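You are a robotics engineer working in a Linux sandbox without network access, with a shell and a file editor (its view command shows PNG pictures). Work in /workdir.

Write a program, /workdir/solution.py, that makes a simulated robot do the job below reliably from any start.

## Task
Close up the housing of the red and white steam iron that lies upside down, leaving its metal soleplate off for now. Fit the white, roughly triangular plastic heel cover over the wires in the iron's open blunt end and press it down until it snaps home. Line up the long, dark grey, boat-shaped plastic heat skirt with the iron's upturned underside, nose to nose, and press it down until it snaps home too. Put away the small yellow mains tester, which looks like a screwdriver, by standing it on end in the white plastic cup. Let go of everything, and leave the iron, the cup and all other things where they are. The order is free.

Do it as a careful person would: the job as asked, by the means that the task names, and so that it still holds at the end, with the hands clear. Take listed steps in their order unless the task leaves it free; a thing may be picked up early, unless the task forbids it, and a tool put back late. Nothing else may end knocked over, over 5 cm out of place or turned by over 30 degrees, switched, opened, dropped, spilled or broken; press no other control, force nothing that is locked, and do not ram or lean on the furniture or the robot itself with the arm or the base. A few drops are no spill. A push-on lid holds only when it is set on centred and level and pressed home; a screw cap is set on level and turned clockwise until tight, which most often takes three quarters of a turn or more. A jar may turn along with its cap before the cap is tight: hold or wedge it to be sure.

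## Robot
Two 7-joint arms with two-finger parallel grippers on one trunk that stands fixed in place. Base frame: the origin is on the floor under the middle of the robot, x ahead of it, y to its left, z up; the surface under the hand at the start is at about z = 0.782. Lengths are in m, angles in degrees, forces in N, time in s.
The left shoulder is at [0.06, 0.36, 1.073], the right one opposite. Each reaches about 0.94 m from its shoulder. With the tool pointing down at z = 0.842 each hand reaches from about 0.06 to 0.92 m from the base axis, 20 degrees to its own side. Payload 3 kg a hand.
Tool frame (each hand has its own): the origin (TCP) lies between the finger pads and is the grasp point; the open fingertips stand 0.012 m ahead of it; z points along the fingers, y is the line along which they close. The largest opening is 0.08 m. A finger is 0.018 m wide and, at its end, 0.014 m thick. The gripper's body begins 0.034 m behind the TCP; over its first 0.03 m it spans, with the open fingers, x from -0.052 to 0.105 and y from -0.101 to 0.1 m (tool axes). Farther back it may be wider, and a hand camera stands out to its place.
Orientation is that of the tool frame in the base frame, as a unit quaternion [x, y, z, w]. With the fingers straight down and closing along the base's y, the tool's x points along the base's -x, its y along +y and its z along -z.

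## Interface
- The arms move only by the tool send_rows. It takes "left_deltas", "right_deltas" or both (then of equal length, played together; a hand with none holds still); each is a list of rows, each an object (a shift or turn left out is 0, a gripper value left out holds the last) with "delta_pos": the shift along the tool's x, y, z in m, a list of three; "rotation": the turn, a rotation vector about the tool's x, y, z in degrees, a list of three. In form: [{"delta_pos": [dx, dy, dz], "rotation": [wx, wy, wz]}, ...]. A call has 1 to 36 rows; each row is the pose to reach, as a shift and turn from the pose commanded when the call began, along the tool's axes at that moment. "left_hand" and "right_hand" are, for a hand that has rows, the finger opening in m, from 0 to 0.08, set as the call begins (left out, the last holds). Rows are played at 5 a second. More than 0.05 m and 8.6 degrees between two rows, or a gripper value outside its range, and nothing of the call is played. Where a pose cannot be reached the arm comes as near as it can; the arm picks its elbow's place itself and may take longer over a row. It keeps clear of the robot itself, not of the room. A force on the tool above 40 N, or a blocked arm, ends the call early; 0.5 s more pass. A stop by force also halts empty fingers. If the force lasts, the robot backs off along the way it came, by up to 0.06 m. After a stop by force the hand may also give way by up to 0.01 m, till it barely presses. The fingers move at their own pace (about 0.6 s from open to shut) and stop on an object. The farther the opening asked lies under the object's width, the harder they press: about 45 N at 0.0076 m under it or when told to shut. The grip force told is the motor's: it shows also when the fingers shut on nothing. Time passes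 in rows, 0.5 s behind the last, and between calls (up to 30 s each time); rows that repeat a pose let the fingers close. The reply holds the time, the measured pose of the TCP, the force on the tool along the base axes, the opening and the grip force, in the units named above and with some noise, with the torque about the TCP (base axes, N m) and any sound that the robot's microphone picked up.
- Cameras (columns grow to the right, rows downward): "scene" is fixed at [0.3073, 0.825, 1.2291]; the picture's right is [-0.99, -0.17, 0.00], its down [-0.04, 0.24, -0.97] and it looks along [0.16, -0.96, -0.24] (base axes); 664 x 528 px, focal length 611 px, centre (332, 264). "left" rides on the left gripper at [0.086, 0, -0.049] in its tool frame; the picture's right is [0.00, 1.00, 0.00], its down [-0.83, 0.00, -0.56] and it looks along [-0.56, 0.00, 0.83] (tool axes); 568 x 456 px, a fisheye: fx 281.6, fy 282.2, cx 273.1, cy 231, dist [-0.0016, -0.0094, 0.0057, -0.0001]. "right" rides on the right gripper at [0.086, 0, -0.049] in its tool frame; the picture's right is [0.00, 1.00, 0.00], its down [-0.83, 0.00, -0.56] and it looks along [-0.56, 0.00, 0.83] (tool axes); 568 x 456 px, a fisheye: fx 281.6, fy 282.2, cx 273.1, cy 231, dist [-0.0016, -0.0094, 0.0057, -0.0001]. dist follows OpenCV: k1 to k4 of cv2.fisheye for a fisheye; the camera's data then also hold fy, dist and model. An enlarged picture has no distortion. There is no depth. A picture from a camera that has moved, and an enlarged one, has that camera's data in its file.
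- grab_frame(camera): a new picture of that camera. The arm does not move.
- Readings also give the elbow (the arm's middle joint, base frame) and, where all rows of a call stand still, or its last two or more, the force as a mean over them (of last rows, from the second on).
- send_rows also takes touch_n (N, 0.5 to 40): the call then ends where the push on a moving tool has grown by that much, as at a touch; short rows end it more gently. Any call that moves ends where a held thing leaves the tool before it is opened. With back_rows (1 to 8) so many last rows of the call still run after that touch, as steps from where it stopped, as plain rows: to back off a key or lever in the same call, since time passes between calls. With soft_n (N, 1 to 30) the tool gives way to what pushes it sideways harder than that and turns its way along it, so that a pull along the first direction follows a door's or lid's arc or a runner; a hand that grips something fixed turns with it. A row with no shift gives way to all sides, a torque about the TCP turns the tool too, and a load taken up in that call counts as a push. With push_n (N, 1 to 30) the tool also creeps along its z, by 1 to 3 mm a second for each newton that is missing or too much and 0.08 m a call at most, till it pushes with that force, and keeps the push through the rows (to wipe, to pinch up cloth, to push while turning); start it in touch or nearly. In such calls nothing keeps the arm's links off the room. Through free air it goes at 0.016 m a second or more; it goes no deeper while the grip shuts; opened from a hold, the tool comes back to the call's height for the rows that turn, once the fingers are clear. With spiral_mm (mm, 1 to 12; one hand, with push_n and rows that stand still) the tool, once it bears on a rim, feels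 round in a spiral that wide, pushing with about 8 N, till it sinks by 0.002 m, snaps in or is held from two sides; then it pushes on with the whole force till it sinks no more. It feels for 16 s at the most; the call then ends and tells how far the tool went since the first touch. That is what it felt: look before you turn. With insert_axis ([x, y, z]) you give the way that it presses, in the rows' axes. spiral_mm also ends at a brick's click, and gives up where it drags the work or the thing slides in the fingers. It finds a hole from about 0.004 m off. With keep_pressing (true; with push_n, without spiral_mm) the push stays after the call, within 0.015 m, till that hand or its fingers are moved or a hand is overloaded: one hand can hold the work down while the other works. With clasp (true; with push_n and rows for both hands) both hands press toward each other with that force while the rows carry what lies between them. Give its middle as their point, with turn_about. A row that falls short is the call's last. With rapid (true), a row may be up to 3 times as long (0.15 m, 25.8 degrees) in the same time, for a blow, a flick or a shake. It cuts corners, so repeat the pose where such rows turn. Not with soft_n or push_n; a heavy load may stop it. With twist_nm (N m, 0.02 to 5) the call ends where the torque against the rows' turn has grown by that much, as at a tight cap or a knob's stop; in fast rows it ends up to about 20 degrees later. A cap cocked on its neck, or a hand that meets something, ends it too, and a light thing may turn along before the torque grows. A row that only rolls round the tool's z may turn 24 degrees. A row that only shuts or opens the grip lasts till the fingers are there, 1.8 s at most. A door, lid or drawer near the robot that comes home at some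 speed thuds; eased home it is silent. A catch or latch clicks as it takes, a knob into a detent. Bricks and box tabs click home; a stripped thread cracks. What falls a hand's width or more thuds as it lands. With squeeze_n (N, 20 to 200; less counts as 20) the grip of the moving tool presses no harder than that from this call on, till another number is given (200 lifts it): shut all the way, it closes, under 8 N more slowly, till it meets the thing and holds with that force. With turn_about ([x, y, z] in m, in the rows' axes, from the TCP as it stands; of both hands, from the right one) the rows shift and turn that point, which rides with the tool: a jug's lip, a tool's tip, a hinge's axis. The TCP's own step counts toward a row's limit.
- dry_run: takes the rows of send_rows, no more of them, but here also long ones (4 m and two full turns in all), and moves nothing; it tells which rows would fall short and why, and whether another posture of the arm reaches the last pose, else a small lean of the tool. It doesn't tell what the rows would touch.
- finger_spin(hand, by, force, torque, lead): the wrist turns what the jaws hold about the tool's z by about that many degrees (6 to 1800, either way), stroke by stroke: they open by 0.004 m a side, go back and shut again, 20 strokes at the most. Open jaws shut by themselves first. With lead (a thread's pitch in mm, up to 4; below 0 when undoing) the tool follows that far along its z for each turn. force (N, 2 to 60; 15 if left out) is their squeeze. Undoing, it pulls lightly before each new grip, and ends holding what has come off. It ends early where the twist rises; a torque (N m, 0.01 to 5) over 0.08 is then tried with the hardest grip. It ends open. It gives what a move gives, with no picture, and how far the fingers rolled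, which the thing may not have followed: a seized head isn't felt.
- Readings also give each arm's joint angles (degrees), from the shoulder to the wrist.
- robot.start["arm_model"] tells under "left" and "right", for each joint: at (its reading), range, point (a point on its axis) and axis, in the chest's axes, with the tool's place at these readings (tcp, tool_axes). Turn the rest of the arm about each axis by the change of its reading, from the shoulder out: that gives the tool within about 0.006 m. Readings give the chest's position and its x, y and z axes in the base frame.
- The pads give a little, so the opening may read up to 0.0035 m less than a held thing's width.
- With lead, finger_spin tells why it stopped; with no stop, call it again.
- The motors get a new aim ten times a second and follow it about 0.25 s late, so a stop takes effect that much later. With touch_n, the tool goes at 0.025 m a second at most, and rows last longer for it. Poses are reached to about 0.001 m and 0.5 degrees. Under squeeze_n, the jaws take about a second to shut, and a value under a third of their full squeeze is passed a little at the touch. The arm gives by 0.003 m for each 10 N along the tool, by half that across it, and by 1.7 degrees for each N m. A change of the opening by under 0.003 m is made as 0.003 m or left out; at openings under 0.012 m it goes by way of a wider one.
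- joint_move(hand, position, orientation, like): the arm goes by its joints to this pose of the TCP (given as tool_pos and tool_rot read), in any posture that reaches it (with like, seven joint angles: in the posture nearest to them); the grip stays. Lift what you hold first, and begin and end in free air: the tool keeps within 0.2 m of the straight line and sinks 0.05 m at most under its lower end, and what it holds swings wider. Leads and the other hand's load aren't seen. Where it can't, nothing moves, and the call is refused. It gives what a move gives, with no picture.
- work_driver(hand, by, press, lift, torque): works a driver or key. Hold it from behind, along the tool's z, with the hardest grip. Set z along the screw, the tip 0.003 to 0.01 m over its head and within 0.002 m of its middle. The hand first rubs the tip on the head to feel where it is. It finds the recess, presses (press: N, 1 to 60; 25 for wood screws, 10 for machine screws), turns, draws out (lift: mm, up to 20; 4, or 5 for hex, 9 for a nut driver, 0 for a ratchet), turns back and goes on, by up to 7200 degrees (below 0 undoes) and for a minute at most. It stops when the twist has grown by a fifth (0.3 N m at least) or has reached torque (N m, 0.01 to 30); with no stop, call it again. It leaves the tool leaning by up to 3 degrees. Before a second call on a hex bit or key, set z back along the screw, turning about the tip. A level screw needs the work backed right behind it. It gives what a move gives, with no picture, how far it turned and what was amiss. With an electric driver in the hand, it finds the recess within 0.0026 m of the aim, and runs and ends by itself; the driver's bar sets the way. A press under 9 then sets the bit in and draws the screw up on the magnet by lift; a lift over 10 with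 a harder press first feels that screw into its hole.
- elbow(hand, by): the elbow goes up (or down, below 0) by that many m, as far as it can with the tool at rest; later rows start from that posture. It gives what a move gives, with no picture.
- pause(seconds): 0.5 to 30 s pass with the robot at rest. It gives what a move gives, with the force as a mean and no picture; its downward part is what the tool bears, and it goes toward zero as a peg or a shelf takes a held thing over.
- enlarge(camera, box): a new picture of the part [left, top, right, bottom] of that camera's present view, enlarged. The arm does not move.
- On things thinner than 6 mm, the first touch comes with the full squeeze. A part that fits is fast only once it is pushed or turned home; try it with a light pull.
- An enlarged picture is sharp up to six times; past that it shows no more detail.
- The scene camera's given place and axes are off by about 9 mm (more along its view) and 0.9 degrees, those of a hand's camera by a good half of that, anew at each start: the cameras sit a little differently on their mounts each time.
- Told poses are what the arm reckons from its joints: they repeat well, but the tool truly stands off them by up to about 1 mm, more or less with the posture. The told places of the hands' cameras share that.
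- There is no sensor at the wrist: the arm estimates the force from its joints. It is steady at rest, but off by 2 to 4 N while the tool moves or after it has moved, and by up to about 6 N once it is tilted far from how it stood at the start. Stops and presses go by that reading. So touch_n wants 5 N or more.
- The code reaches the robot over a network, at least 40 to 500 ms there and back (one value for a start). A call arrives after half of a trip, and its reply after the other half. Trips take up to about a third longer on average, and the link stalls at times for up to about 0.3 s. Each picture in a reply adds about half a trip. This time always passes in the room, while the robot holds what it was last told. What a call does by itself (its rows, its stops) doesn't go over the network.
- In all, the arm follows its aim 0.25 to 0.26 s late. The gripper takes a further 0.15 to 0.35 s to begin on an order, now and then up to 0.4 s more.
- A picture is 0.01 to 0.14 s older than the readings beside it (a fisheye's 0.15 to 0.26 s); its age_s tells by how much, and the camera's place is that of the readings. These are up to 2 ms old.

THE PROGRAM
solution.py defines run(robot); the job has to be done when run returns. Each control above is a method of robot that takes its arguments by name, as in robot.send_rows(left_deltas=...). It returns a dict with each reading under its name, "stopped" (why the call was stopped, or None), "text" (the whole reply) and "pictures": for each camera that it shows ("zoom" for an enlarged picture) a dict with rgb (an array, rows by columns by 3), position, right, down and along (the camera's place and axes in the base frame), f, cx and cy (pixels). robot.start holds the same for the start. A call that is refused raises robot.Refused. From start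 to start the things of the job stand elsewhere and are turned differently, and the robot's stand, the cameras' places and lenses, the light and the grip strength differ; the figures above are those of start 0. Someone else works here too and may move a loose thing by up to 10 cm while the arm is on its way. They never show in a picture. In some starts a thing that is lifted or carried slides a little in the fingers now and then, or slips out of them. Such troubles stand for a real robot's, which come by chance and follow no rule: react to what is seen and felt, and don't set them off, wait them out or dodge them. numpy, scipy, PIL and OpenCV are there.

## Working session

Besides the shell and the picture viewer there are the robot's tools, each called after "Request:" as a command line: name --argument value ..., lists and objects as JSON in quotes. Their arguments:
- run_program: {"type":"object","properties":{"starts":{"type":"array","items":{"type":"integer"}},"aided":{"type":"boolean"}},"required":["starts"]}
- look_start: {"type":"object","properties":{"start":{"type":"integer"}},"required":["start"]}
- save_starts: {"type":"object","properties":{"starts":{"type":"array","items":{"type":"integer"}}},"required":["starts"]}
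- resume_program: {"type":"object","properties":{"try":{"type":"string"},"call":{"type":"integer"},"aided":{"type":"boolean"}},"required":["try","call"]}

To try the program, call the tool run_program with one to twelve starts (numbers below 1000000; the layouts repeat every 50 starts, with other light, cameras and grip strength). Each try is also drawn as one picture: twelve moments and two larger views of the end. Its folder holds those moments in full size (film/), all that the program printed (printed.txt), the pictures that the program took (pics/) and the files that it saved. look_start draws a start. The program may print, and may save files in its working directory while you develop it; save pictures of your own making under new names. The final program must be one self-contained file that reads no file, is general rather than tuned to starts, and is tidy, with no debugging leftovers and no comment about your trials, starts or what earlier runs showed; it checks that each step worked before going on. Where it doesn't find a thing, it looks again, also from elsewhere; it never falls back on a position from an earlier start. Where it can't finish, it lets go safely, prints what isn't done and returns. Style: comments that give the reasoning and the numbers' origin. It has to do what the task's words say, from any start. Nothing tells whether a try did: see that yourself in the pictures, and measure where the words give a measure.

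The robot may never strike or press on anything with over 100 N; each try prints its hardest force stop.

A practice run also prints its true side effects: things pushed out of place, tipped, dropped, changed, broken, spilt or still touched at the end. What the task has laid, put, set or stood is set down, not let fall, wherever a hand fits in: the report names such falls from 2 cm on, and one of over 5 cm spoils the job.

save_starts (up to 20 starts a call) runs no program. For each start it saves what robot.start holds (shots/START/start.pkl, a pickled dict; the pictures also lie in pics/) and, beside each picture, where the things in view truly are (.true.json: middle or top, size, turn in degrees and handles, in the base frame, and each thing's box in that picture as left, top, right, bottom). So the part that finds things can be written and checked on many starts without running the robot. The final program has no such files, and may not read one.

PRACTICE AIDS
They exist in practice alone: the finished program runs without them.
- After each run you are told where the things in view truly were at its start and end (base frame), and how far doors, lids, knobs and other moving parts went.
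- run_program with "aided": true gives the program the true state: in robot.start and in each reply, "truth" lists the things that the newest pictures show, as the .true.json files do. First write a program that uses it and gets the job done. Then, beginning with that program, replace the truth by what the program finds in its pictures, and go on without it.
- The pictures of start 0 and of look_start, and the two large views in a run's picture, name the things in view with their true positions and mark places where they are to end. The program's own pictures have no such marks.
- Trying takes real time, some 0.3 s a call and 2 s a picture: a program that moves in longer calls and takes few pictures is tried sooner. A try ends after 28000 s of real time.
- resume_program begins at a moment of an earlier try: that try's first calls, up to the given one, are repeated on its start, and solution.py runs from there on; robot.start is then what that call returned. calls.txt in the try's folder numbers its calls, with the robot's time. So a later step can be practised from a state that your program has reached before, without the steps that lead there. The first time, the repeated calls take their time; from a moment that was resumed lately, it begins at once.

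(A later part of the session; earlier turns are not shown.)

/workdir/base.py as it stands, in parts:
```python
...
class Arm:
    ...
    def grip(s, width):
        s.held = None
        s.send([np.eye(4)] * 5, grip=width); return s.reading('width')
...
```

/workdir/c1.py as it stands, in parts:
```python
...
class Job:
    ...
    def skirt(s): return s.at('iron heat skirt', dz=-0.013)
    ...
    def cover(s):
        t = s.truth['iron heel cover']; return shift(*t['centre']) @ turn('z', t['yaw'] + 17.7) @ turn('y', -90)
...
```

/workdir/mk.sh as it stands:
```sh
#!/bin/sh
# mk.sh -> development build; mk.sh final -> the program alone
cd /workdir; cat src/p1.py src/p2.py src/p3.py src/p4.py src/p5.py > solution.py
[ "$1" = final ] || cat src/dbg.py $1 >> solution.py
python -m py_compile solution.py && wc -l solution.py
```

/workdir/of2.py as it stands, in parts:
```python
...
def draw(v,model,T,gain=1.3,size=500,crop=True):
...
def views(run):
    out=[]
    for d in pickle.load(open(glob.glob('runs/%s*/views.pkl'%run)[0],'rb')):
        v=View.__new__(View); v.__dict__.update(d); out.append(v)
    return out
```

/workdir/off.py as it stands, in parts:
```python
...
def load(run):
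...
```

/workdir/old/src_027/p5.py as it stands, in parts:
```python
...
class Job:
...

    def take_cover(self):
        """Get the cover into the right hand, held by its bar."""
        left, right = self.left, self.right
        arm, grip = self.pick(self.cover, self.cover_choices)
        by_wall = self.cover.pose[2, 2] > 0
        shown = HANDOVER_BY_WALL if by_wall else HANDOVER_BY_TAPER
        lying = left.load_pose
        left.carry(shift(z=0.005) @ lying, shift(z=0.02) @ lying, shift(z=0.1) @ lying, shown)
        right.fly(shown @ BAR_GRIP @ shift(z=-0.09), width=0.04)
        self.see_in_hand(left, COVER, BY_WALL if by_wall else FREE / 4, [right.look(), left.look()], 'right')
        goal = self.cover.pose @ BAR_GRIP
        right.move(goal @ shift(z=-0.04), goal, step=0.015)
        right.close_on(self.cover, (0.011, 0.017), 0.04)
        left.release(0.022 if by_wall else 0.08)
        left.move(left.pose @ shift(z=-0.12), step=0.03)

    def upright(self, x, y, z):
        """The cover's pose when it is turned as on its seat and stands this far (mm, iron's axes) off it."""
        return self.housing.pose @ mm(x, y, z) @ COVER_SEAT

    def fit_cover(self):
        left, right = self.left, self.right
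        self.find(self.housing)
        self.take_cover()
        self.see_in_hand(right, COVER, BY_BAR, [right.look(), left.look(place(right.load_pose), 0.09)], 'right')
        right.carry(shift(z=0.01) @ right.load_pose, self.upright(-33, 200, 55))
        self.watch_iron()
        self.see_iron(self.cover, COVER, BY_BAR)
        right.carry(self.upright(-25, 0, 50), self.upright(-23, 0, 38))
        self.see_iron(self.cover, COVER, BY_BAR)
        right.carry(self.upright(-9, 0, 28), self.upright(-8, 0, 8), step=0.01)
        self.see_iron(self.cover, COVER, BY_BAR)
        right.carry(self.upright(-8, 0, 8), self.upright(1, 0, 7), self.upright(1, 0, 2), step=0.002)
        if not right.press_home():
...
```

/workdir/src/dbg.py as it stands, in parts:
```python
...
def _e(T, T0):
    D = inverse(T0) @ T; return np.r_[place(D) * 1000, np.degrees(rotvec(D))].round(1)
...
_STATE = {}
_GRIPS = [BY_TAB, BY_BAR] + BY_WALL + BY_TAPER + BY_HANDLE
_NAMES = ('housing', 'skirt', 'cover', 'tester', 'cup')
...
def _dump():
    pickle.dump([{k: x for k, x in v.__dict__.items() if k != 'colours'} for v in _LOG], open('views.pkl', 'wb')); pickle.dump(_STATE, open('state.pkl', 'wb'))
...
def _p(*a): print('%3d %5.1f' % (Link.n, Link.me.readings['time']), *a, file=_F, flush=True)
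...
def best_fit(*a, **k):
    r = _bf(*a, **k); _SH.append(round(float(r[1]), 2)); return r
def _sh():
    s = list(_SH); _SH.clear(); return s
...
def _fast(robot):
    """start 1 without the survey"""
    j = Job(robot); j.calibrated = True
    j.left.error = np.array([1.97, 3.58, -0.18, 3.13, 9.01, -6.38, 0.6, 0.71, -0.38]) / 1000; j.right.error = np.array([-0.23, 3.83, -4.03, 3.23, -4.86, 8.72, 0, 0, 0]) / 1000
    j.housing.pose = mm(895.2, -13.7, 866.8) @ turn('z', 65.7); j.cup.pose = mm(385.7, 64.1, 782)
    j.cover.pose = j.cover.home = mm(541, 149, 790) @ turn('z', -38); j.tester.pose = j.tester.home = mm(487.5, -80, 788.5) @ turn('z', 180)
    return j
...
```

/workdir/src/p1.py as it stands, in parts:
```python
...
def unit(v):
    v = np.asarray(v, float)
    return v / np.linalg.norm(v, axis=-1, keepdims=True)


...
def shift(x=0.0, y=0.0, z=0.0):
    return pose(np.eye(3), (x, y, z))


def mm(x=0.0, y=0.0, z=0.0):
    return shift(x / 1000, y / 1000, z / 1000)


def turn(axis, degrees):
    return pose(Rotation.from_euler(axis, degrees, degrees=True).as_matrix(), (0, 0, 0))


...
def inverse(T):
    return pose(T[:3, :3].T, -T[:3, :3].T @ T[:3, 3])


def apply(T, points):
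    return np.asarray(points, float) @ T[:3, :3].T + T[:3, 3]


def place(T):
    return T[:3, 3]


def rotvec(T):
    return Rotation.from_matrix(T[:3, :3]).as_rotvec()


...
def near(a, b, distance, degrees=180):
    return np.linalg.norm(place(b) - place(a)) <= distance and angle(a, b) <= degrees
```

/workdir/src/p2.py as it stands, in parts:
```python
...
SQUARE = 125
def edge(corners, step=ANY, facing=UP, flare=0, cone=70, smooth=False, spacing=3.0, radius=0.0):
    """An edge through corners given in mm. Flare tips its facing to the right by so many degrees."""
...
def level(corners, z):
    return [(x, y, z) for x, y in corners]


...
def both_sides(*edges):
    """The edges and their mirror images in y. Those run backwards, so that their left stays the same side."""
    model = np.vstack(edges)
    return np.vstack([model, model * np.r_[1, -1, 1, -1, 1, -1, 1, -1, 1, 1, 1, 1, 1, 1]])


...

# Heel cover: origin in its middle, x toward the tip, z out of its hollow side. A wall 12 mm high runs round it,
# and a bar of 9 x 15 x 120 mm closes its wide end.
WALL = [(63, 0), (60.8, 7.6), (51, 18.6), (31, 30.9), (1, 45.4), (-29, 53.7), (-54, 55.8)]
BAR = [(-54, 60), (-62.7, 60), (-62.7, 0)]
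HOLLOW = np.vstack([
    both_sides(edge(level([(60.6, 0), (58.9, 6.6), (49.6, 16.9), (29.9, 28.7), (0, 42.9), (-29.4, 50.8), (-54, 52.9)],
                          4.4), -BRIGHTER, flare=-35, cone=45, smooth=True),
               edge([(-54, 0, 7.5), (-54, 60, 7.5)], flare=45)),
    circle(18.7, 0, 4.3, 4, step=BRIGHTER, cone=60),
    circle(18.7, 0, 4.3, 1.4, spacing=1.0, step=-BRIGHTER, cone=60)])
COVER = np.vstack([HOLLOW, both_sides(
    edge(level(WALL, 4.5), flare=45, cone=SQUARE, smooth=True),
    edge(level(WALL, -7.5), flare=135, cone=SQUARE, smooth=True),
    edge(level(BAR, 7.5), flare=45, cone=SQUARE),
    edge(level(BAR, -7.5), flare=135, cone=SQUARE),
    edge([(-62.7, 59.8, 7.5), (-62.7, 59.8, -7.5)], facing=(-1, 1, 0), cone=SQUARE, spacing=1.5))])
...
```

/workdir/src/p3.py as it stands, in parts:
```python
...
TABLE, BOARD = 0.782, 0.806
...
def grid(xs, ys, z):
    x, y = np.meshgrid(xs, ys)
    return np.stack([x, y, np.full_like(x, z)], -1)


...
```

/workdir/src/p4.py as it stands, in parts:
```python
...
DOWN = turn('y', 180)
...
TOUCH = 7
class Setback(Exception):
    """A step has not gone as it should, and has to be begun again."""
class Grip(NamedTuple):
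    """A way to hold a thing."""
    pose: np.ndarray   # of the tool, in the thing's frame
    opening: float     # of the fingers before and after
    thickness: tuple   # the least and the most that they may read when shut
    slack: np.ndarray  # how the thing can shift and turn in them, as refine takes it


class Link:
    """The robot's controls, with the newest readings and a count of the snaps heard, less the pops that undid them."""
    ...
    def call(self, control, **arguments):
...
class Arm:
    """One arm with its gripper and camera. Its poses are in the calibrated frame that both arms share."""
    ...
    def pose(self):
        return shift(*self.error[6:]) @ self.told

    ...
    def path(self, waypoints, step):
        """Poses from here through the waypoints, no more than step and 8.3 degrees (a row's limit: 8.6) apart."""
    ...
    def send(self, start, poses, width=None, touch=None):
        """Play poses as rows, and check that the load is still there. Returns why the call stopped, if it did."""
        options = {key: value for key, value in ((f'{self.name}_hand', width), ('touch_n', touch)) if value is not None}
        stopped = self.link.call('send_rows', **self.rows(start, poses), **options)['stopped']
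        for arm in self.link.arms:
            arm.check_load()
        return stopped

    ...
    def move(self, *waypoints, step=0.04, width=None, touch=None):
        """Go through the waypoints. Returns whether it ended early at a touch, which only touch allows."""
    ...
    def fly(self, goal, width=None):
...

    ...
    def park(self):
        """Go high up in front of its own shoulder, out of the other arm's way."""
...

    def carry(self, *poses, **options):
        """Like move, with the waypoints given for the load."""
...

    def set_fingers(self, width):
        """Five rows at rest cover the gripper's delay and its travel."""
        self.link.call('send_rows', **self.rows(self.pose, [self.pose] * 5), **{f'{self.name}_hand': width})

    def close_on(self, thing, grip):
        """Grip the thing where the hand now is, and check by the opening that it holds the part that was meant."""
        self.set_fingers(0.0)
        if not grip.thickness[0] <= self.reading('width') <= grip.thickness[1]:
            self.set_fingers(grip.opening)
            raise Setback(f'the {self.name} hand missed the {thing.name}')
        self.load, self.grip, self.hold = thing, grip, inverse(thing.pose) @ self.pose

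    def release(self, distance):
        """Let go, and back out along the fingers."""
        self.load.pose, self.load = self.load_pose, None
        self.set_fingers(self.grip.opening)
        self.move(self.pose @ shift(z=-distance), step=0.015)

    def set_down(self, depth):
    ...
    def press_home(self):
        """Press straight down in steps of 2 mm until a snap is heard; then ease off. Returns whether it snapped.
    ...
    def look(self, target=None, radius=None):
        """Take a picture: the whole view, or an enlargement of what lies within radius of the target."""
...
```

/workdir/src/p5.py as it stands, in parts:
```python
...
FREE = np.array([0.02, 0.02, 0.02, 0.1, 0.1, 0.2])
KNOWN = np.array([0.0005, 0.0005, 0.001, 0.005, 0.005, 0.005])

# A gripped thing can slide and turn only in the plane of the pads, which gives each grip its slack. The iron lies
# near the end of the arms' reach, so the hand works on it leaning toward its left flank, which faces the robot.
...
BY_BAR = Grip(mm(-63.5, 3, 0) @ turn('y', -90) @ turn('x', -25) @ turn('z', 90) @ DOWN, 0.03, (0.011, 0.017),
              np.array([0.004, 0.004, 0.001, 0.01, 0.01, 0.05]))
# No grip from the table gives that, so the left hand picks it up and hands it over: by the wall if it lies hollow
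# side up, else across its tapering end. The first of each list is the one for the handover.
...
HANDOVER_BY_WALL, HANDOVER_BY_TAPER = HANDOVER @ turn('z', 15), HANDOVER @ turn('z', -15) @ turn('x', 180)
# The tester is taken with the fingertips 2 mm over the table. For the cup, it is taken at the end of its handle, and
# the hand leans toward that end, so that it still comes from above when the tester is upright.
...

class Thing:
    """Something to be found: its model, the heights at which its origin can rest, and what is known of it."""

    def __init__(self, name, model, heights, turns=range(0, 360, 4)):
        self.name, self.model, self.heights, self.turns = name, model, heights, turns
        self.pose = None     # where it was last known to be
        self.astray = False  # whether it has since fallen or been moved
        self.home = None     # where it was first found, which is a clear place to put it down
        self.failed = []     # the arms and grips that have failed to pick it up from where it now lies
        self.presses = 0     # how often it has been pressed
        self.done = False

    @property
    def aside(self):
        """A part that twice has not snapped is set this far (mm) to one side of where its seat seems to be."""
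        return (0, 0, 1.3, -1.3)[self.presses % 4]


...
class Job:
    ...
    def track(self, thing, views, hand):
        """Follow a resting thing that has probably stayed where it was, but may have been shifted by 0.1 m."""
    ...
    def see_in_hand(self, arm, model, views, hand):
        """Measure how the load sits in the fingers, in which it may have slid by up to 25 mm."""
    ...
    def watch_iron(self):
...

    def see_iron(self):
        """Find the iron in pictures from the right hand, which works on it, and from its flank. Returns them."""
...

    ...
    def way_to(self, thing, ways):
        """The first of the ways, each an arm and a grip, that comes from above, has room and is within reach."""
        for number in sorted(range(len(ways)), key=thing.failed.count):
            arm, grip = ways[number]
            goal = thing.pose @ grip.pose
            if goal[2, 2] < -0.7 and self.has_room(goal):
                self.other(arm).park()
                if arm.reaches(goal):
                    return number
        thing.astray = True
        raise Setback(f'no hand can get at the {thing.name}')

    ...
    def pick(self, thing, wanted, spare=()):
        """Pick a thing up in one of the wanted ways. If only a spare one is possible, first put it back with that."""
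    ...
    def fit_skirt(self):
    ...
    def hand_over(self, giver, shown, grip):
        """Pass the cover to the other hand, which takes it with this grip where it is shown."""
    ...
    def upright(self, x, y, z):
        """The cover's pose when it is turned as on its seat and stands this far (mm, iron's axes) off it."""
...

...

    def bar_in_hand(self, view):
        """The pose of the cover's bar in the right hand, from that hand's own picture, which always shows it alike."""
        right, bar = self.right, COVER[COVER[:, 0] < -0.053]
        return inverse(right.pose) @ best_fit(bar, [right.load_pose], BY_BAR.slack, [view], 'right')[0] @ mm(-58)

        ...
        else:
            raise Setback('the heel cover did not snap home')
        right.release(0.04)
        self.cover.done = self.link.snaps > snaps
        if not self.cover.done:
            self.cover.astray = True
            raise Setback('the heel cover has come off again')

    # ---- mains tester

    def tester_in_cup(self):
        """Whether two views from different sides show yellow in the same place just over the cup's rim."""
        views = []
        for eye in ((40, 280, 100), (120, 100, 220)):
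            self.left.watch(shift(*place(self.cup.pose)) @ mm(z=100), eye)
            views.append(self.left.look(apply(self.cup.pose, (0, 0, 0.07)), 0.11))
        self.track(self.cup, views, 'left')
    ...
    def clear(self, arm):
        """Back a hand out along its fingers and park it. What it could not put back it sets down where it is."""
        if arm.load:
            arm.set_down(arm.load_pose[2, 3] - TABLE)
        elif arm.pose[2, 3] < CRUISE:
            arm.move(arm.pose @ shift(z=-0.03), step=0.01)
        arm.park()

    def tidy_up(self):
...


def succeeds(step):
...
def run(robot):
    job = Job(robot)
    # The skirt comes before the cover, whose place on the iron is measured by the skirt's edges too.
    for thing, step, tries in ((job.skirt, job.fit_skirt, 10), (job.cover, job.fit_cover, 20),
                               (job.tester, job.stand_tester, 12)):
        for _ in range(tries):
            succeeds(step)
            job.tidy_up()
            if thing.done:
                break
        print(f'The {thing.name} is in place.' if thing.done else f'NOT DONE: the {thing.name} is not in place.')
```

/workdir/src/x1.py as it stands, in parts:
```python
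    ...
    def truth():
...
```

Request:
resume_program --try "029_start1" --call 20 --aided true

```text
start 1: the program crashed; ended at 55 s after 3 calls; force stops 0; side effects: none; picture: runs/030_start1/film.png
truly, at the start (base frame, m): steam iron housing middle [0.901, -0.016, 0.867], turned 66.0 degrees; yellow mains tester middle [0.486, -0.08, 0.788], turned -90.0 degrees; plastic cup middle [0.385, 0.064, 0.83], turned 39.0 degrees; iron soleplate middle [0.713, -0.085, 0.815], turned 147.0 degrees; black rag middle [0.676, -0.375, 0.799], its own corners [[0.662, -0.21, 0.785], [0.586, -0.525, 0.785], [0.706, -0.524, 0.785], [0.779, -0.232, 0.809]], 56% lying open; large fibre router front antenna middle [0.814, 0.421, 0.838], turned to 4.4 degrees (shut 4.0, open 95.0); iron heel cover middle [0.541, 0.149, 0.789], turned -56.0 degrees; bit case lid middle [0.779, 0.15, 0.819], turned to -0.0 degrees (shut 0.0, open 165.0); red steam seal middle [0.733, 0.112, 0.809], turned -90.0 degrees; screwdriver bit case middle [0.776, 0.158, 0.81], turned -63.0 degrees; large fibre router middle [0.885, 0.346, 0.831], turned -40.0 degrees; steel spring clip middle [0.793, -0.36, 0.808], turned -148.0 degrees; pliers handle middle [0.822, -0.315, 0.812], turned to 0.0 degrees (shut 0.0, open 32.0); iron heat skirt middle [0.882, 0.016, 0.941], turned 57.0 degrees; long red screwdriver middle [0.783, -0.189, 0.816], turned -87.0 degrees
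truly, at the end (base frame, m): steam iron housing middle [0.901, -0.016, 0.867], turned 66.0 degrees; yellow mains tester middle [0.486, -0.08, 0.788], turned -90.0 degrees; plastic cup middle [0.385, 0.064, 0.83], turned 39.0 degrees; iron heel cover middle [0.523, 0.117, 0.788], turned 66.0 degrees; red steam seal middle [0.733, 0.112, 0.809], turned -90.0 degrees; small screw middle [0.744, 0.096, 0.809], turned 120.0 degrees; size two star driver bit middle [0.766, 0.189, 0.813], turned -63.0 degrees; size three star driver bit middle [0.771, 0.179, 0.813], turned -63.0 degrees; bit case lid middle [0.779, 0.15, 0.819], turned to -0.0 degrees (shut 0.0, open 165.0); size four star driver bit middle [0.776, 0.169, 0.813], turned -63.0 degrees; screwdriver bit case middle [0.776, 0.158, 0.81], turned -63.0 degrees; size five star driver bit middle [0.782, 0.159, 0.813], turned -63.0 degrees; size six star driver bit middle [0.787, 0.149, 0.813], turned -63.0 degrees; size four cross driver bit middle [0.788, 0.169, 0.813], turned -63.0 degrees; size seven star driver bit middle [0.792, 0.139, 0.813], turned -63.0 degrees; size five cross driver bit middle [0.794, 0.159, 0.813], turned -63.0 degrees
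truly, parts that move: large fibre router front antenna turns from 4 (shut) to 95 (open) degrees: 4.4 at the start, 4.4 to 4.4 on the way, 4.4 at the end; bit case lid turns from 0 (shut) to 165 (open) degrees: -0 at the start, -0 to -0 on the way, -0 at the end; pliers handle turns from 0 (shut) to 32 (open) degrees: 0 at the start, 0 to 0 on the way, 0 at the end; fan motor shaft turns from 0 (shut) to 360 (open) degrees: -0 at the start, -0 to -0 on the way, -0 at the end; large fibre router back antenna turns from 18 (shut) to 95 (open) degrees: 17.7 at the start, 17.7 to 17.7 on the way, 17.7 at the end; brass terminal screw turns from 0 (shut) to 1080 (open) degrees: 360 at the start, 360 to 360 on the way, 360 at the end; steel terminal screw turns from 0 (shut) to 1080 (open) degrees: 0 at the start, 0 to 0 on the way, 0 at the end
Traceback (most recent call last):
  File "solution.py", line 1276, in run
    R.park(); j.cover.astray = True; j.find(j.cover); print(_t(), _xy(j.cover.pose), Link.n)
    ~~~~~~^^
  File "solution.py", line 639, in park
    self.fly(shift(0.55, 0.42 * self.side, 1.15) @ turn('z', -64 * self.side) @ DOWN)
    ~~~~~~~~^^^^^^^^^^^^^^^^^^^^^^^^^^^^^^^^^^^^^^^^^^^^^^^^^^^^^^^^^^^^^^^^^^^^^^^^^
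  File "solution.py", line 628, in fly
    self.move(*self.flight(goal), width=width)
    ~~~~~~~~~^^^^^^^^^^^^^^^^^^^^^^^^^^^^^^^^^
  File "solution.py", line 617, in move
    raise Setback(f'the {self.name} arm fell short of its goal')
<run_path>.Setback: the right arm fell short of its goal
```

```bash
cd /workdir; cat runs/030_start1/trace.txt | cut -c1-320 | tail -3; python -c "
import cv2,glob
f=sorted(glob.glob('runs/030_start1/film/*'))[-1]; print(f); cv2.imwrite('pics/a.png',cv2.resize(cv2.imread(f),(560,445)))"
```

```text
  3  55.0 ! ['right hand out of reach, approached as far as the arm can: row 2 (row 2: the arm is stretched; short by 0.035 m and 0.0 degrees)']
  3  55.0 SETBACK the right arm fell short of its goal
runs/030_start1/film/11_55s.png
```

View /workdir/pics/a.png

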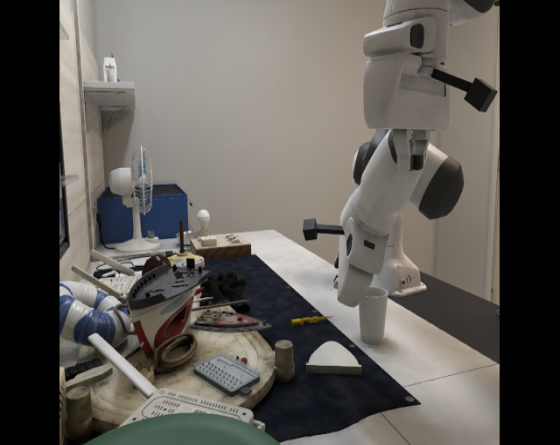

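```bash
cd /workdir; python - <<'E'
s=open('src/p4.py').read()
s=s.replace('''        self.fly(shift(0.55, 0.42 * self.side, 1.15) @ turn('z', -64 * self.side) @ DOWN)
''','''        goal = shift(0.55, 0.42 * self.side, 1.15) @ turn('z', -64 * self.side) @ DOWN
        try:
            self.fly(goal)
        except Setback:  # a stretched arm cannot go straight up, but it can draw in toward a point over its shoulder
            self.nudge(0.1 * unit((0.06, 0.36 * self.side, 1.4) - place(self.pose)))
            self.fly(goal)

    def nudge(self, way):
        """Shift the empty hand slowly by this vector, or by as much of it as the arm can reach."""
        goal = shift(*way) @ self.pose
        self.send(self.pose, self.path([goal], 0.02) + [goal])
''')
s=s.replace("        self.move(self.pose @ shift(z=-distance), step=0.015)\n","        self.nudge(-distance * self.pose[:3, 2])\n")
open('src/p4.py','w').write(s)
s=open('src/p5.py').read()
s=s.replace("            arm.move(arm.pose @ shift(z=-0.03), step=0.01)\n","            arm.nudge(-0.03 * arm.pose[:3, 2])\n")
open('src/p5.py','w').write(s)
E
./mk.sh src/x3.py
```

```text
1291 solution.py
```

Request:
resume_program --try "029_start1" --call 20 --aided true

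```text
start 1: the program ran to its end; ended at 172 s after 62 calls; force stops 0; side effects: none; picture: runs/031_start1/film.png
truly, at the start (base frame, m): steam iron housing middle [0.901, -0.016, 0.867], turned 66.0 degrees; yellow mains tester middle [0.486, -0.08, 0.788], turned -90.0 degrees; plastic cup middle [0.385, 0.064, 0.83], turned 39.0 degrees; iron soleplate middle [0.713, -0.085, 0.815], turned 147.0 degrees; black rag middle [0.676, -0.375, 0.799], its own corners [[0.662, -0.21, 0.785], [0.586, -0.525, 0.785], [0.706, -0.524, 0.785], [0.779, -0.232, 0.809]], 56% lying open; large fibre router front antenna middle [0.814, 0.421, 0.838], turned to 4.4 degrees (shut 4.0, open 95.0); iron heel cover middle [0.541, 0.149, 0.789], turned -56.0 degrees; bit case lid middle [0.779, 0.15, 0.819], turned to -0.0 degrees (shut 0.0, open 165.0); red steam seal middle [0.733, 0.112, 0.809], turned -90.0 degrees; screwdriver bit case middle [0.776, 0.158, 0.81], turned -63.0 degrees; large fibre router middle [0.885, 0.346, 0.831], turned -40.0 degrees; steel spring clip middle [0.793, -0.36, 0.808], turned -148.0 degrees; pliers handle middle [0.822, -0.315, 0.812], turned to 0.0 degrees (shut 0.0, open 32.0); iron heat skirt middle [0.882, 0.016, 0.941], turned 57.0 degrees; long red screwdriver middle [0.783, -0.189, 0.816], turned -87.0 degrees
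truly, at the end (base frame, m): steam iron housing middle [0.901, -0.016, 0.867], turned 66.0 degrees; yellow mains tester middle [0.486, -0.08, 0.788], turned -90.0 degrees; plastic cup middle [0.385, 0.064, 0.83], turned 39.0 degrees; iron heel cover middle [0.589, 0.255, 0.788], turned 103.0 degrees; red steam seal middle [0.733, 0.112, 0.809], turned -90.0 degrees; bit case lid middle [0.779, 0.15, 0.819], turned to -0.0 degrees (shut 0.0, open 165.0); screwdriver bit case middle [0.776, 0.158, 0.81], turned -63.0 degrees; small screw middle [0.744, 0.096, 0.809], turned 120.0 degrees; large fibre router front antenna middle [0.814, 0.421, 0.838], turned to 4.4 degrees (shut 4.0, open 95.0); black rag middle [0.676, -0.375, 0.799], its own corners [[0.662, -0.21, 0.785], [0.586, -0.525, 0.785], [0.706, -0.524, 0.785], [0.779, -0.232, 0.809]], 56% lying open; large fibre router middle [0.885, 0.346, 0.831], turned -40.0 degrees; fan motor shaft middle [0.789, -0.594, 0.913], turned to -0.0 degrees (shut 0.0, open 360.0); power adapter box middle [0.88, 0.352, 0.797], turned -40.0 degrees; skirt screw middle [0.902, 0.19, 0.81], turned 165.0 degrees; white fan capacitor middle [0.809, -0.405, 0.818], turned -36.0 degrees; steel spring clip middle [0.793, -0.36, 0.808], turned -148.0 degrees
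truly, parts that move: large fibre router front antenna turns from 4 (shut) to 95 (open) degrees: 4.4 at the start, 4.4 to 4.4 on the way, 4.4 at the end; bit case lid turns from 0 (shut) to 165 (open) degrees: -0 at the start, -0 to -0 on the way, -0 at the end; pliers handle turns from 0 (shut) to 32 (open) degrees: 0 at the start, 0 to 0 on the way, 0 at the end; steel terminal screw turns from 0 (shut) to 1080 (open) degrees: 0 at the start, 0 to 0 on the way, 0 at the end; large fibre router back antenna turns from 18 (shut) to 95 (open) degrees: 17.7 at the start, 17.7 to 17.7 on the way, 17.7 at the end; brass terminal screw turns from 0 (shut) to 1080 (open) degrees: 360 at the start, 360 to 360 on the way, 360 at the end; fan motor shaft turns from 0 (shut) to 360 (open) degrees: -0 at the start, -0 to -0 on the way, -0 at the end; large fibre router power button slides from 0 (shut) to 2 (open) mm: -0 at the start, -0 to -0 on the way, -0 at the end
([0.523, 0.117, 0.788], 66.0, 88, [0.778, 0.797]) [ 523.2  118.4  789.8 -114.6   -1. ] 7
width 0.0 0.0 33.2 ([0.523, 0.117, 0.788], 66.0, 88, [0.778, 0.797]) ([0.546, 0.159, 0.788], 71.0, 88, [0.778, 0.797]) ([0.546, 0.159, 0.788], 71.0, 88, [0.778, 0.797])
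width 0.0669 0.0231 0.0 ([0.546, 0.159, 0.788], 71.0, 88, [0.778, 0.797]) ([0.551, 0.17, 0.788], 75.0, 88, [0.778, 0.798]) ([0.585, 0.254, 0.788], 104.0, 88, [0.778, 0.797])
width 0.0081 0.0081 42.3 ([0.586, 0.254, 0.788], 104.0, 88, [0.778, 0.797]) ([0.586, 0.254, 0.789], 112.0, 89, [0.78, 0.797]) ([0.586, 0.254, 0.869], 122.0, 89, [0.86, 0.878])
width 0.0081 0.0081 42.2 ([0.588, 0.255, 0.788], 103.0, 88, [0.778, 0.797]) ([0.588, 0.255, 0.789], 103.0, 89, [0.78, 0.797]) ([0.589, 0.255, 0.868], 106.0, 89, [0.86, 0.877])
```

```bash
cd /workdir
cat > t.py <<'E'
exec(open('of2.py').read())
for f in ('p4','p5'): exec(open('src/%s.py'%f).read())
np.set_printoptions(suppress=True,precision=1,linewidth=200)
def e(T,T0): D=inverse(T0)@T; return np.r_[place(D)*1000,np.degrees(rotvec(D))].round(1)
ims=[]
for run,ns in (('031',None),('028_start0',(87,89,123,127,129)),('028_start1',(69,71))):
    for v in views(run):
        if v.tag not in('approach','find') or (ns and v.n not in ns): continue
        t=v.truth['iron heel cover']; down=t['tilt']<89.5
        T0=shift(*t['centre'])@(turn('z',t['yaw']+180)@turn('x',180) if down else turn('z',t['yaw']+17.7))
        T,s=best_fit(COVER,[T0],FREE,[v],v.hand); T,s=best_fit(COVER,[T],FREE,[v],v.hand)
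        print(run,v.n,down,round(np.linalg.norm(v.eye-place(T)),3),e(T,T0),round(s,2))
        if run=='031' and len(ims)<3 and v.tag=='approach': ims.append(cv2.resize(draw(v,COVER,T),(500,450)))
cv2.imwrite('pics/a.png',np.hstack(ims)[...,::-1])
E
python t.py
```

```text
031 7 True 0.349 [-1.5 -0.  -0.   1.9 -1.5  0.6] 0.98
031 9 True 0.21 [-1.2 -0.7  1.3  0.4 -2.2  0.4] 0.96
031 11 True 0.116 [-0.7 -1.1  2.4  0.8 -1.7  0.4] 0.85
031 21 True 0.2 [-1.3 -0.7  1.7  0.5 -2.4 -0.2] 0.97
031 23 True 0.21 [-1.5 -0.4  1.6 -0.7 -2.2  0. ] 0.96
031 25 True 0.117 [-1.3 -0.5  2.4  0.3 -1.6 -0.2] 0.85
031 36 True 0.257 [-0.9 -0.3  0.3 -1.9 -2.2 -0.6] 0.72
031 38 True 0.257 [-1.3 -0.4  0.7 -1.6 -1.8 -0.3] 0.69
031 40 True 0.189 [-1.3 -0.3 -0.4 -1.2 -2.1 -0.7] 0.69
031 51 True 0.256 [-1.3 -0.4  0.5 -1.9 -2.1  0.1] 0.7
031 53 True 0.192 [-1.  -2.4  1.4  0.7 -1.1  0.1] 0.57
028_start0 87 False 0.212 [-1.1 -0.2  2.5 -2.2  1.8  0.7] 0.72
028_start0 89 False 0.131 [-0.6  0.6  1.1 -0.5  0.3  0.7] 0.74
028_start0 123 True 0.344 [-0.3  0.4 -2.4 -0.3 -1.6  0.4] 0.98
028_start0 127 True 0.203 [-0.5  1.3  0.3  0.4 -2.2  0.3] 0.97
028_start0 129 True 0.106 [-0.6  1.   1.5  0.3 -1.6  0.3] 0.89
028_start1 69 False 0.218 [-1.   0.3  1.6 -1.5  1.   0.4] 0.76
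028_start1 71 False 0.138 [ 0.6  0.8 -0.1  0.1  0.2  0.4] 0.83
```

View /workdir/pics/a.png

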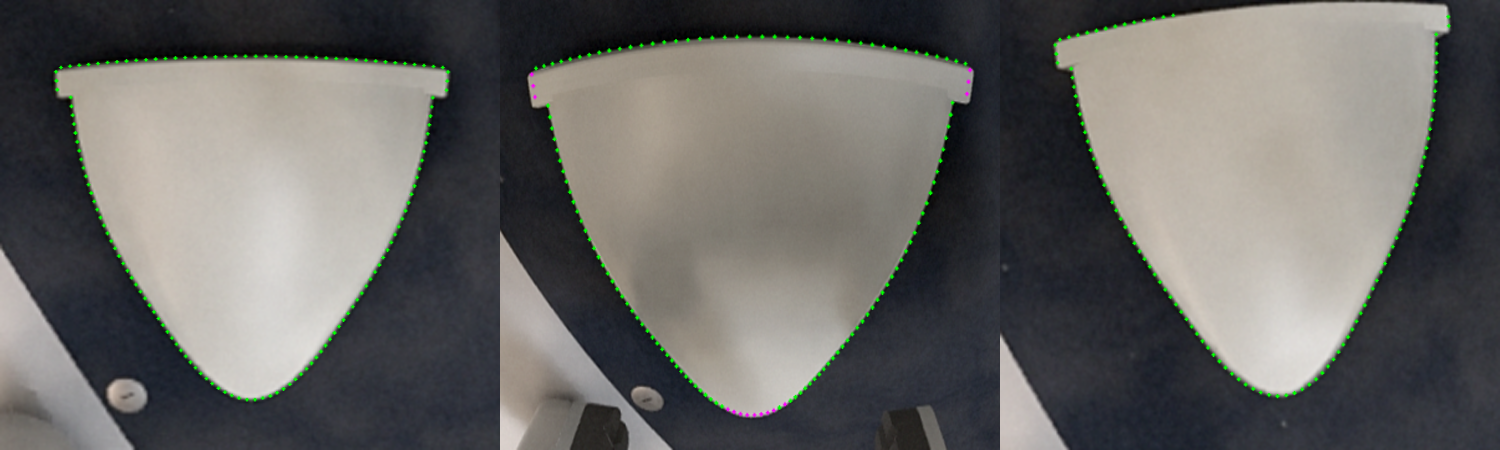

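```bash
cd /workdir; cat > t.py <<'E'
exec(open('of2.py').read())
for f in ('p4','p5'): exec(open('src/%s.py'%f).read())
np.set_printoptions(suppress=True,precision=2,linewidth=200)
def e(T,T0): D=inverse(T0)@T; return np.r_[place(D)*1000,np.degrees(rotvec(D))].round(1)
S=[]
for run,ns in (('031',None),('028_start0',(87,89,123,127,129)),('028_start1',(69,71)),('026',(73,75))):
    for v in views(run):
        if v.tag not in('approach','find','pick') or (ns and v.n not in ns): continue
        t=v.truth['iron heel cover']; down=t['tilt']<89.5
        S.append((down,v,shift(*t['centre'])@(turn('z',t['yaw']+180)@turn('x',180) if down else turn('z',t['yaw']+17.7))))
H=[]
for run,ns in (('028_start0',(94,102)),('028_start1',(76,84)),('026',(80,86,90))):
    V={v.n:v for v in views(run)}
    for n in ns:
        a,b=V[n],V[n+1]; st=pickle.load(open(glob.glob('runs/%s*/state.pkl'%run)[0],'rb'))[n+2]
        H.append(([a,b],st['things']['cover']['pose']))
for z,k in ((-7.5,1),(-6.5,1),(-5.5,1),(-4.5,1),(-6.5,.99),(-7.5,.99),(-7.5,.98)):
    W=[(x*k,y*k) for x,y in WALL]
    M=np.vstack([HOLLOW, both_sides(edge(level(WALL, 4.5), flare=45, cone=SQUARE, smooth=True),edge(level(W, z), flare=135, cone=SQUARE, smooth=True),
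    edge(level(BAR, 7.5), flare=45, cone=SQUARE),edge(level(BAR, -7.5), flare=135, cone=SQUARE),edge([(-62.7, 59.8, 7.5), (-62.7, 59.8, -7.5)], facing=(-1, 1, 0), cone=SQUARE, spacing=1.5))])
    R={True:[],False:[]}
    for down,v,T0 in S:
        T,s=best_fit(M,[T0],FREE,[v],v.hand); T,s=best_fit(M,[T],FREE,[v],v.hand); R[down].append([*e(T,T0),s])
    hs=[best_fit(M,[T],FREE/4,vs,'right')[1] for vs,T in H]
    print(z,k,'down',np.mean(R[True],0),np.std(R[True],0)[2].round(2),'up',np.mean(R[False],0)[[2,3,4,6]],'hand',np.mean(hs).round(3))
E
python t.py
```

```text
Traceback (most recent call last):
  File "/workdir/t.py", line 15, in <module>
    a,b=V[n],V[n+1]; st=pickle.load(open(glob.glob('runs/%s*/state.pkl'%run)[0],'rb'))[n+2]
                                         ~~~~~~~~~~~~~~~~~~~~~~~~~~~~~~~~~~~^^^
IndexError: list index out of range
```

```bash
cd /workdir; sed -i "s/,('026',(80,86,90))):/):/" t.py; python t.py
```

```text
-7.5 1 down [-1.05 -0.32  0.81 -0.16 -1.88  0.04  0.84] 1.21 up [ 1.42 -1.02  0.75  0.75] hand 0.733
-6.5 1 down [-0.99 -0.07 -0.19 -0.1  -1.89  0.04  0.86] 1.14 up [ 1.42 -1.02  0.75  0.75] hand 0.733
-5.5 1 down [-0.94 -0.06 -0.81  0.25 -1.76  0.07  0.87] 0.89 up [ 1.42 -1.02  0.75  0.75] hand 0.733
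-4.5 1 down [-0.86  0.11 -1.74  0.31 -1.76  0.08  0.88] 0.76 up [ 1.42 -1.02  0.75  0.75] hand 0.733
-6.5 0.99 down [-0.9   0.04 -1.37 -0.06 -1.67  0.04  0.86] 2.12 up [ 1.42 -1.02  0.75  0.75] hand 0.733
-7.5 0.99 down [-0.96 -0.29 -0.21 -0.03 -1.72  0.04  0.85] 2.17 up [ 1.42 -1.02  0.75  0.75] hand 0.733
-7.5 0.98 down [-0.85 -0.26 -1.25  0.09 -1.72  0.04  0.84] 3.08 up [ 1.42 -1.02  0.75  0.75] hand 0.733
```

```bash
cd /workdir; sed -i 's/edge(level(WALL, -7.5), flare=135/edge(level(WALL, -5.5), flare=135/; s/A wall 12 mm high runs round it/A wall 10 mm high runs round it/' src/p2.py
cat > t.py <<'E'
exec(open('of2.py').read())
for f in ('p4','p5'): exec(open('src/%s.py'%f).read())
np.set_printoptions(suppress=True,precision=1,linewidth=200)
def e(T,T0): D=inverse(T0)@T; return np.r_[place(D)*1000,np.degrees(rotvec(D))].round(1)
SL=np.array([0.006,.0003,.0003,.002,.002,.002]); bar=COVER[COVER[:,0]<-.053]; upper=COVER[COVER[:,0]<-.03]
ims=[]
for run,ns in (('028_start0',(105,113)),('028_start1',(87,90))):
    V={v.n:v for v in views(run)}; ST=pickle.load(open(glob.glob('runs/%s*/state.pkl'%run)[0],'rb'))
    for n in ns:
        a,b=V[n],V[n+1]; hold=ST[n]['arms'][1][1]; T=a.tool@inverse(hold); t=b.truth['iron heel cover']
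        print(run,n,'true slide',round((T[2,3]-t['centre'][2])*1000,1))
        for name,M in (('all',COVER),('upper',upper),('bar',bar)):
            for vs in ([a],[b],[a,b]):
                out=[]
                for off in (0,-4,-8):   # pretend it slid by -off more
                    F,s=best_fit(M,[T@mm(off+d) for d in (0,3,6,9,12)],SL,vs,'right'); out.append('%5.1f %.2f'%(e(F,T)[0],s))
                print('   ',name,''.join(v.hand[0] for v in vs),out)
        if len(ims)<2: ims.append(draw(a,COVER,T,crop=False,size=568)); ims.append(cv2.resize(draw(b,COVER,T,crop=False),(456,456)))
cv2.imwrite('pics/a.png',np.hstack(ims)[...,::-1])
E
python t.py
```

```text
028_start0 105 true slide 0.7
    all r [' -1.3 0.75', ' -1.3 0.75', ' -1.3 0.75']
    all l [' -0.3 0.43', ' -0.4 0.43', ' -0.7 0.43']
    all rl [' -1.2 0.51', ' -1.2 0.51', ' -1.2 0.51']
    upper r [' -1.3 0.75', ' -1.3 0.75', ' -1.3 0.75']
    upper l [' -0.4 0.52', ' -0.4 0.52', ' -0.5 0.52']
    upper rl [' -1.2 0.62', ' -1.2 0.62', ' -1.2 0.62']
    bar r [' -1.3 0.75', ' -1.3 0.75', ' -1.3 0.75']
    bar l [' -0.4 0.53', ' -0.6 0.53', ' -0.3 0.53']
    bar rl [' -1.2 0.64', ' -1.2 0.64', ' -1.2 0.64']
028_start0 113 true slide 4.7
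    all r ['  4.0 0.69', '  4.0 0.69', '  3.9 0.69']
    all l ['  3.0 0.43', '  3.3 0.43', '  3.3 0.43']
    all rl ['  3.8 0.50', '  3.9 0.49', '  3.8 0.50']
    upper r ['  4.0 0.69', '  4.0 0.69', '  3.9 0.69']
    upper l ['  3.3 0.54', '  3.2 0.54', '  3.2 0.54']
    upper rl ['  3.9 0.61', '  3.9 0.61', '  3.9 0.61']
    bar r ['  4.0 0.69', '  4.0 0.69', '  3.9 0.69']
    bar l ['  3.3 0.57', '  3.4 0.57', '  3.4 0.57']
    bar rl ['  3.9 0.63', '  4.0 0.63', '  3.9 0.64']
028_start1 87 true slide 0.8
    all r ['  1.8 0.72', '  1.8 0.72', '  1.8 0.72']
    all l ['  1.0 0.45', '  0.7 0.45', '  0.9 0.45']
    all rl ['  1.7 0.51', '  1.7 0.51', '  1.7 0.51']
    upper r ['  1.8 0.72', '  1.8 0.72', '  1.8 0.72']
    upper l ['  1.0 0.56', '  0.8 0.56', '  0.9 0.55']
    upper rl ['  1.7 0.62', '  1.7 0.62', '  1.7 0.62']
    bar r ['  1.8 0.72', '  1.8 0.72', '  1.8 0.72']
    bar l ['  1.0 0.59', '  0.7 0.59', '  0.7 0.59']
    bar rl ['  1.7 0.65', '  1.7 0.65', '  1.7 0.65']
028_start1 90 true slide 1.3
    all r ['  1.6 0.76', '  1.5 0.76', '  1.5 0.76']
    all l ['  0.7 0.41', '  0.4 0.40', '  0.7 0.41']
    all rl ['  1.4 0.49', '  1.4 0.49', '  1.4 0.49']
    upper r ['  1.6 0.76', '  1.5 0.76', '  1.5 0.76']
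    upper l ['  0.5 0.53', '  0.4 0.52', '  0.5 0.52']
    upper rl ['  1.4 0.62', '  1.4 0.62', '  1.4 0.62']
    bar r ['  1.6 0.76', '  1.5 0.76', '  1.5 0.76']
    bar l ['  0.5 0.59', '  0.6 0.59', '  0.5 0.59']
    bar rl ['  1.4 0.68', '  1.4 0.67', '  1.4 0.67']
```

View /workdir/pics/a.png

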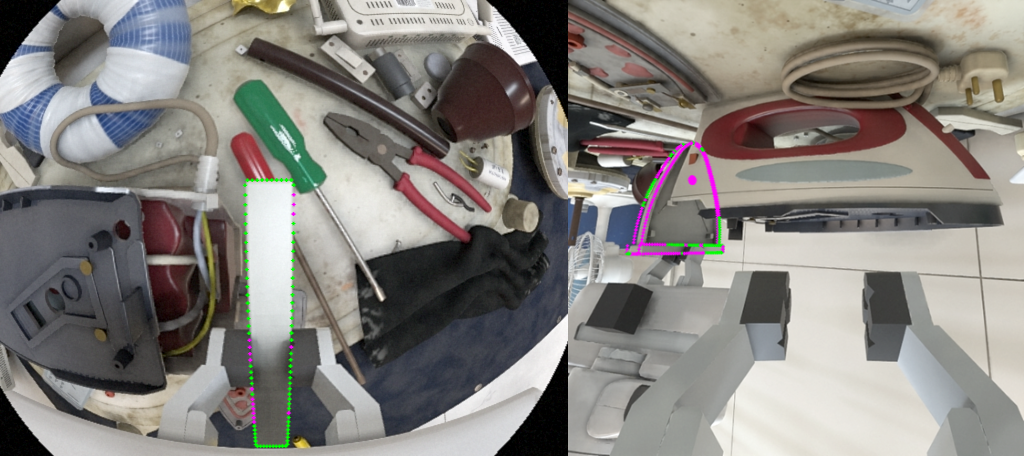

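```bash
cd /workdir; python - <<'E'
s=open('src/p4.py').read()
s=s.replace('''    slack: np.ndarray  # how the thing can shift and turn in them, as refine takes it
''','''    slack: np.ndarray  # how the thing can shift and turn in them, as refine takes it
    entry: float = 0   # the open hand comes down this far along its x from the pose, and then slides in
''')
s=s.replace('''        """Five rows at rest cover the gripper's delay and its travel."""
        self.link.call('send_rows', **self.rows(self.pose, [self.pose] * 5), **{f'{self.name}_hand': width})
''','''        """Five rows at rest cover the gripper's delay and its travel. Returns why it stopped early, if it did."""
        rows = self.rows(self.pose, [self.pose] * 5)
        return self.link.call('send_rows', **rows, **{f'{self.name}_hand': width})['stopped']
''')
s=s.replace('''        self.set_fingers(0.0)
        if not grip.thickness[0]''','''        if self.set_fingers(0.0) or not grip.thickness[0]''')
open('src/p4.py','w').write(s)

s=open('src/p5.py').read()
a=s.index("# No grip from the table gives that"); b=s.index("# The tester is taken with")
s=s[:a]+'''# No grip from the table gives that, so the left hand picks it up and hands it over. If it lies hollow side up, it is
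# taken by its wall. If not, the only parallel faces are those of the bar's ends, which project by 4 mm; the inner
# finger is slid up to the wall for that. The first grip of each list is the one that suits the handover.
BY_WALL = [Grip(mm(15, -37 * side, 8) @ turn('z', 20 * side + half_turn) @ DOWN, 0.022, (0.002, 0.007),
                np.array([0.004, 0.0015, 0.004, 0.015, 0.05, 0.03])) for half_turn in (0, 180) for side in (1, -1)]
BY_END = [Grip(mm(-58.3, -63.5 * side, -7.5) @ turn('z', -90 * side * outward), 0.022, (0.006, 0.011),
               np.array([0.0015, 0.002, 0.004, 0.05, 0.015, 0.03]), 0.004 * outward)
          for outward in (1, -1) for side in (1, -1)]
# It is handed over above the bare mat, tip down, with the gripped side toward the left arm.
HANDOVER = shift(0.56, 0.04, 0.92) @ turn('z', 75) @ turn('y', 70)
HANDOVER_BY_WALL, HANDOVER_BY_END = HANDOVER @ turn('z', 15), HANDOVER @ turn('x', 180)
'''+s[b:]
s=s.replace('''KNOWN = np.array([0.0005, 0.0005, 0.001, 0.005, 0.005, 0.005])
''','''KNOWN = np.array([0.0005, 0.0005, 0.001, 0.005, 0.005, 0.005])
ALONG_X = np.array([0.006, 0.0003, 0.0003, 0.002, 0.002, 0.002])
''')
s=s.replace('''

class Thing:''','''FINGERTIPS = grid((-0.009, 0.009), (-0.025, 0.025), 0.012).reshape(-1, 3)


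class Thing:''',1).replace(''')])
FINGERTIPS''',''')])
FINGERTIPS''')
s=s.replace('''            goal = thing.pose @ grip.pose
            arm.move(shift(z=0.03) @ goal, goal, step=0.01, touch=TOUCH)
''','''            goal = thing.pose @ grip.pose
            goal = shift(z=max(0, TABLE + 0.002 - apply(goal, FINGERTIPS)[:, 2].min())) @ goal
            entry = goal @ shift(x=grip.entry)
            arm.move(shift(z=0.03) @ entry, entry, goal, step=0.01, touch=TOUCH)
''')
a=s.index("    def bar_in_hand"); b=s.index("    # ---- mains tester")
s=s[:a]+'''    def take_cover(self):
        """Get the cover into the right hand, held by its bar, and measure it there while both cameras show it all."""
        left, right = self.left, self.right
        self.pick(self.cover, [(left, BY_WALL[0]), (left, BY_END[0])],
                  [(arm, grip) for arm in (left, right) for grip in BY_WALL + BY_END])
        self.hand_over(left, HANDOVER_BY_WALL if left.grip is BY_WALL[0] else HANDOVER_BY_END, BY_BAR)
        self.see_in_hand(right, COVER, [right.look(), left.look(place(right.load_pose), 0.09)], 'right')
        if not (near(right.hold, BY_BAR.pose, 0.012, 15) and -0.069 < right.hold[0, 3] < -0.061):
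            raise Setback('the heel cover sits badly in the fingers')

    def fit_cover(self):
        right, aside = self.right, self.cover.aside
        self.take_cover()
        self.watch_iron()
        self.track(self.housing, [self.left.look(place(self.housing.pose), 0.17)], 'left')
        right.carry(shift(z=0.01) @ right.load_pose, self.upright(-33, 200, 55), self.upright(-25, 0, 50),
                    self.upright(-23, 0, 38))
        # Here the iron hides it from the flank. But if it has slid, then downward, and its bar shows that.
        guesses = [right.load_pose @ mm(slid) for slid in (0, 3, 6, 9, 12)]
        right.hold = inverse(best_fit(COVER, guesses, ALONG_X, self.see_iron()[:1], 'right')[0]) @ right.pose
        # The wires stick out of the heel, so it comes down over them; then its bar passes over the lugs.
        right.carry(self.upright(-9, 0, 28), self.upright(-8, aside, 8), step=0.01)
        right.carry(self.upright(1, aside, 7), self.upright(1, aside, 2), step=0.002)
        snaps, self.cover.presses = self.link.snaps, self.cover.presses + 1
        if not right.press_home():
            raise Setback('the heel cover did not snap home')
        right.release(0.04)
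        self.cover.done = self.link.snaps > snaps
        if not self.cover.done:
            self.cover.astray = True
            raise Setback('the heel cover has come off again')

'''+s[b:]
s=s.replace('''    # The skirt comes before the cover, whose place on the iron is measured by the skirt's edges too.
    for thing, step, tries in ((job.skirt, job.fit_skirt, 10), (job.cover, job.fit_cover, 20),
                               (job.tester, job.stand_tester, 12)):''','''    # The tester goes first, which clears the mat for the handover. The cover goes last, since the skirt's edges help
    # to measure where it belongs.
    for thing, step, tries in ((job.tester, job.stand_tester, 12), (job.skirt, job.fit_skirt, 10),
                               (job.cover, job.fit_cover, 20)):''')
open('src/p5.py','w').write(s)
s=open('src/dbg.py').read()
s=s.replace("BY_TAPER","BY_END")
import re
s=re.sub(r"_wrap\(Job, 'bar_in_hand'.*\n","",s)
s+='''_carry = Arm.carry
def _ca(self, *a, **k):
    if self.grip is BY_BAR and k.get('step') == 0.01: _p('hold', _e(inverse(self.hold), inverse(BY_BAR.pose)), _sh())
    return _carry(self, *a, **k)
Arm.carry = _ca
'''
open('src/dbg.py','w').write(s)
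E
grep -n "FINGERTIPS" -B2 -A3 src/p5.py | head -12
cat > src/x4.py <<'E'
def run(robot):
  try:
    j = _fast(robot); j.left.look(); j.right.look(); j.right.park(); j.cover.astray = True
    j.skirt.pose = mm(882.4, 16.4, 928.2) @ turn('z', 57.1)
    j.fit_skirt(); j.tidy_up(); print('skirt done at', Link.n)
    succeeds(j.fit_cover); j.tidy_up()
  finally: _dump()
E
./mk.sh src/x4.py
```

```text
53-HAND = np.vstack([grid((-0.035, 0.0, 0.035), np.linspace(-0.1, 0.1, 9), z).reshape(-1, 3) for z in (-0.034, -0.08)]
54-                 + [grid((0.065, 0.105), (-0.025, 0.025), z).reshape(-1, 3) for z in (-0.034, -0.07)])
55:FINGERTIPS = grid((-0.009, 0.009), (-0.025, 0.025), 0.012).reshape(-1, 3)
56-
57-
58-class Thing:
--
253-            thing.failed.append(number)
254-            goal = thing.pose @ grip.pose
255:            goal = shift(z=max(0, TABLE + 0.002 - apply(goal, FINGERTIPS)[:, 2].min())) @ goal
256-            entry = goal @ shift(x=grip.entry)
257-            arm.move(shift(z=0.03) @ entry, entry, goal, step=0.01, touch=TOUCH)
1274 solution.py
```

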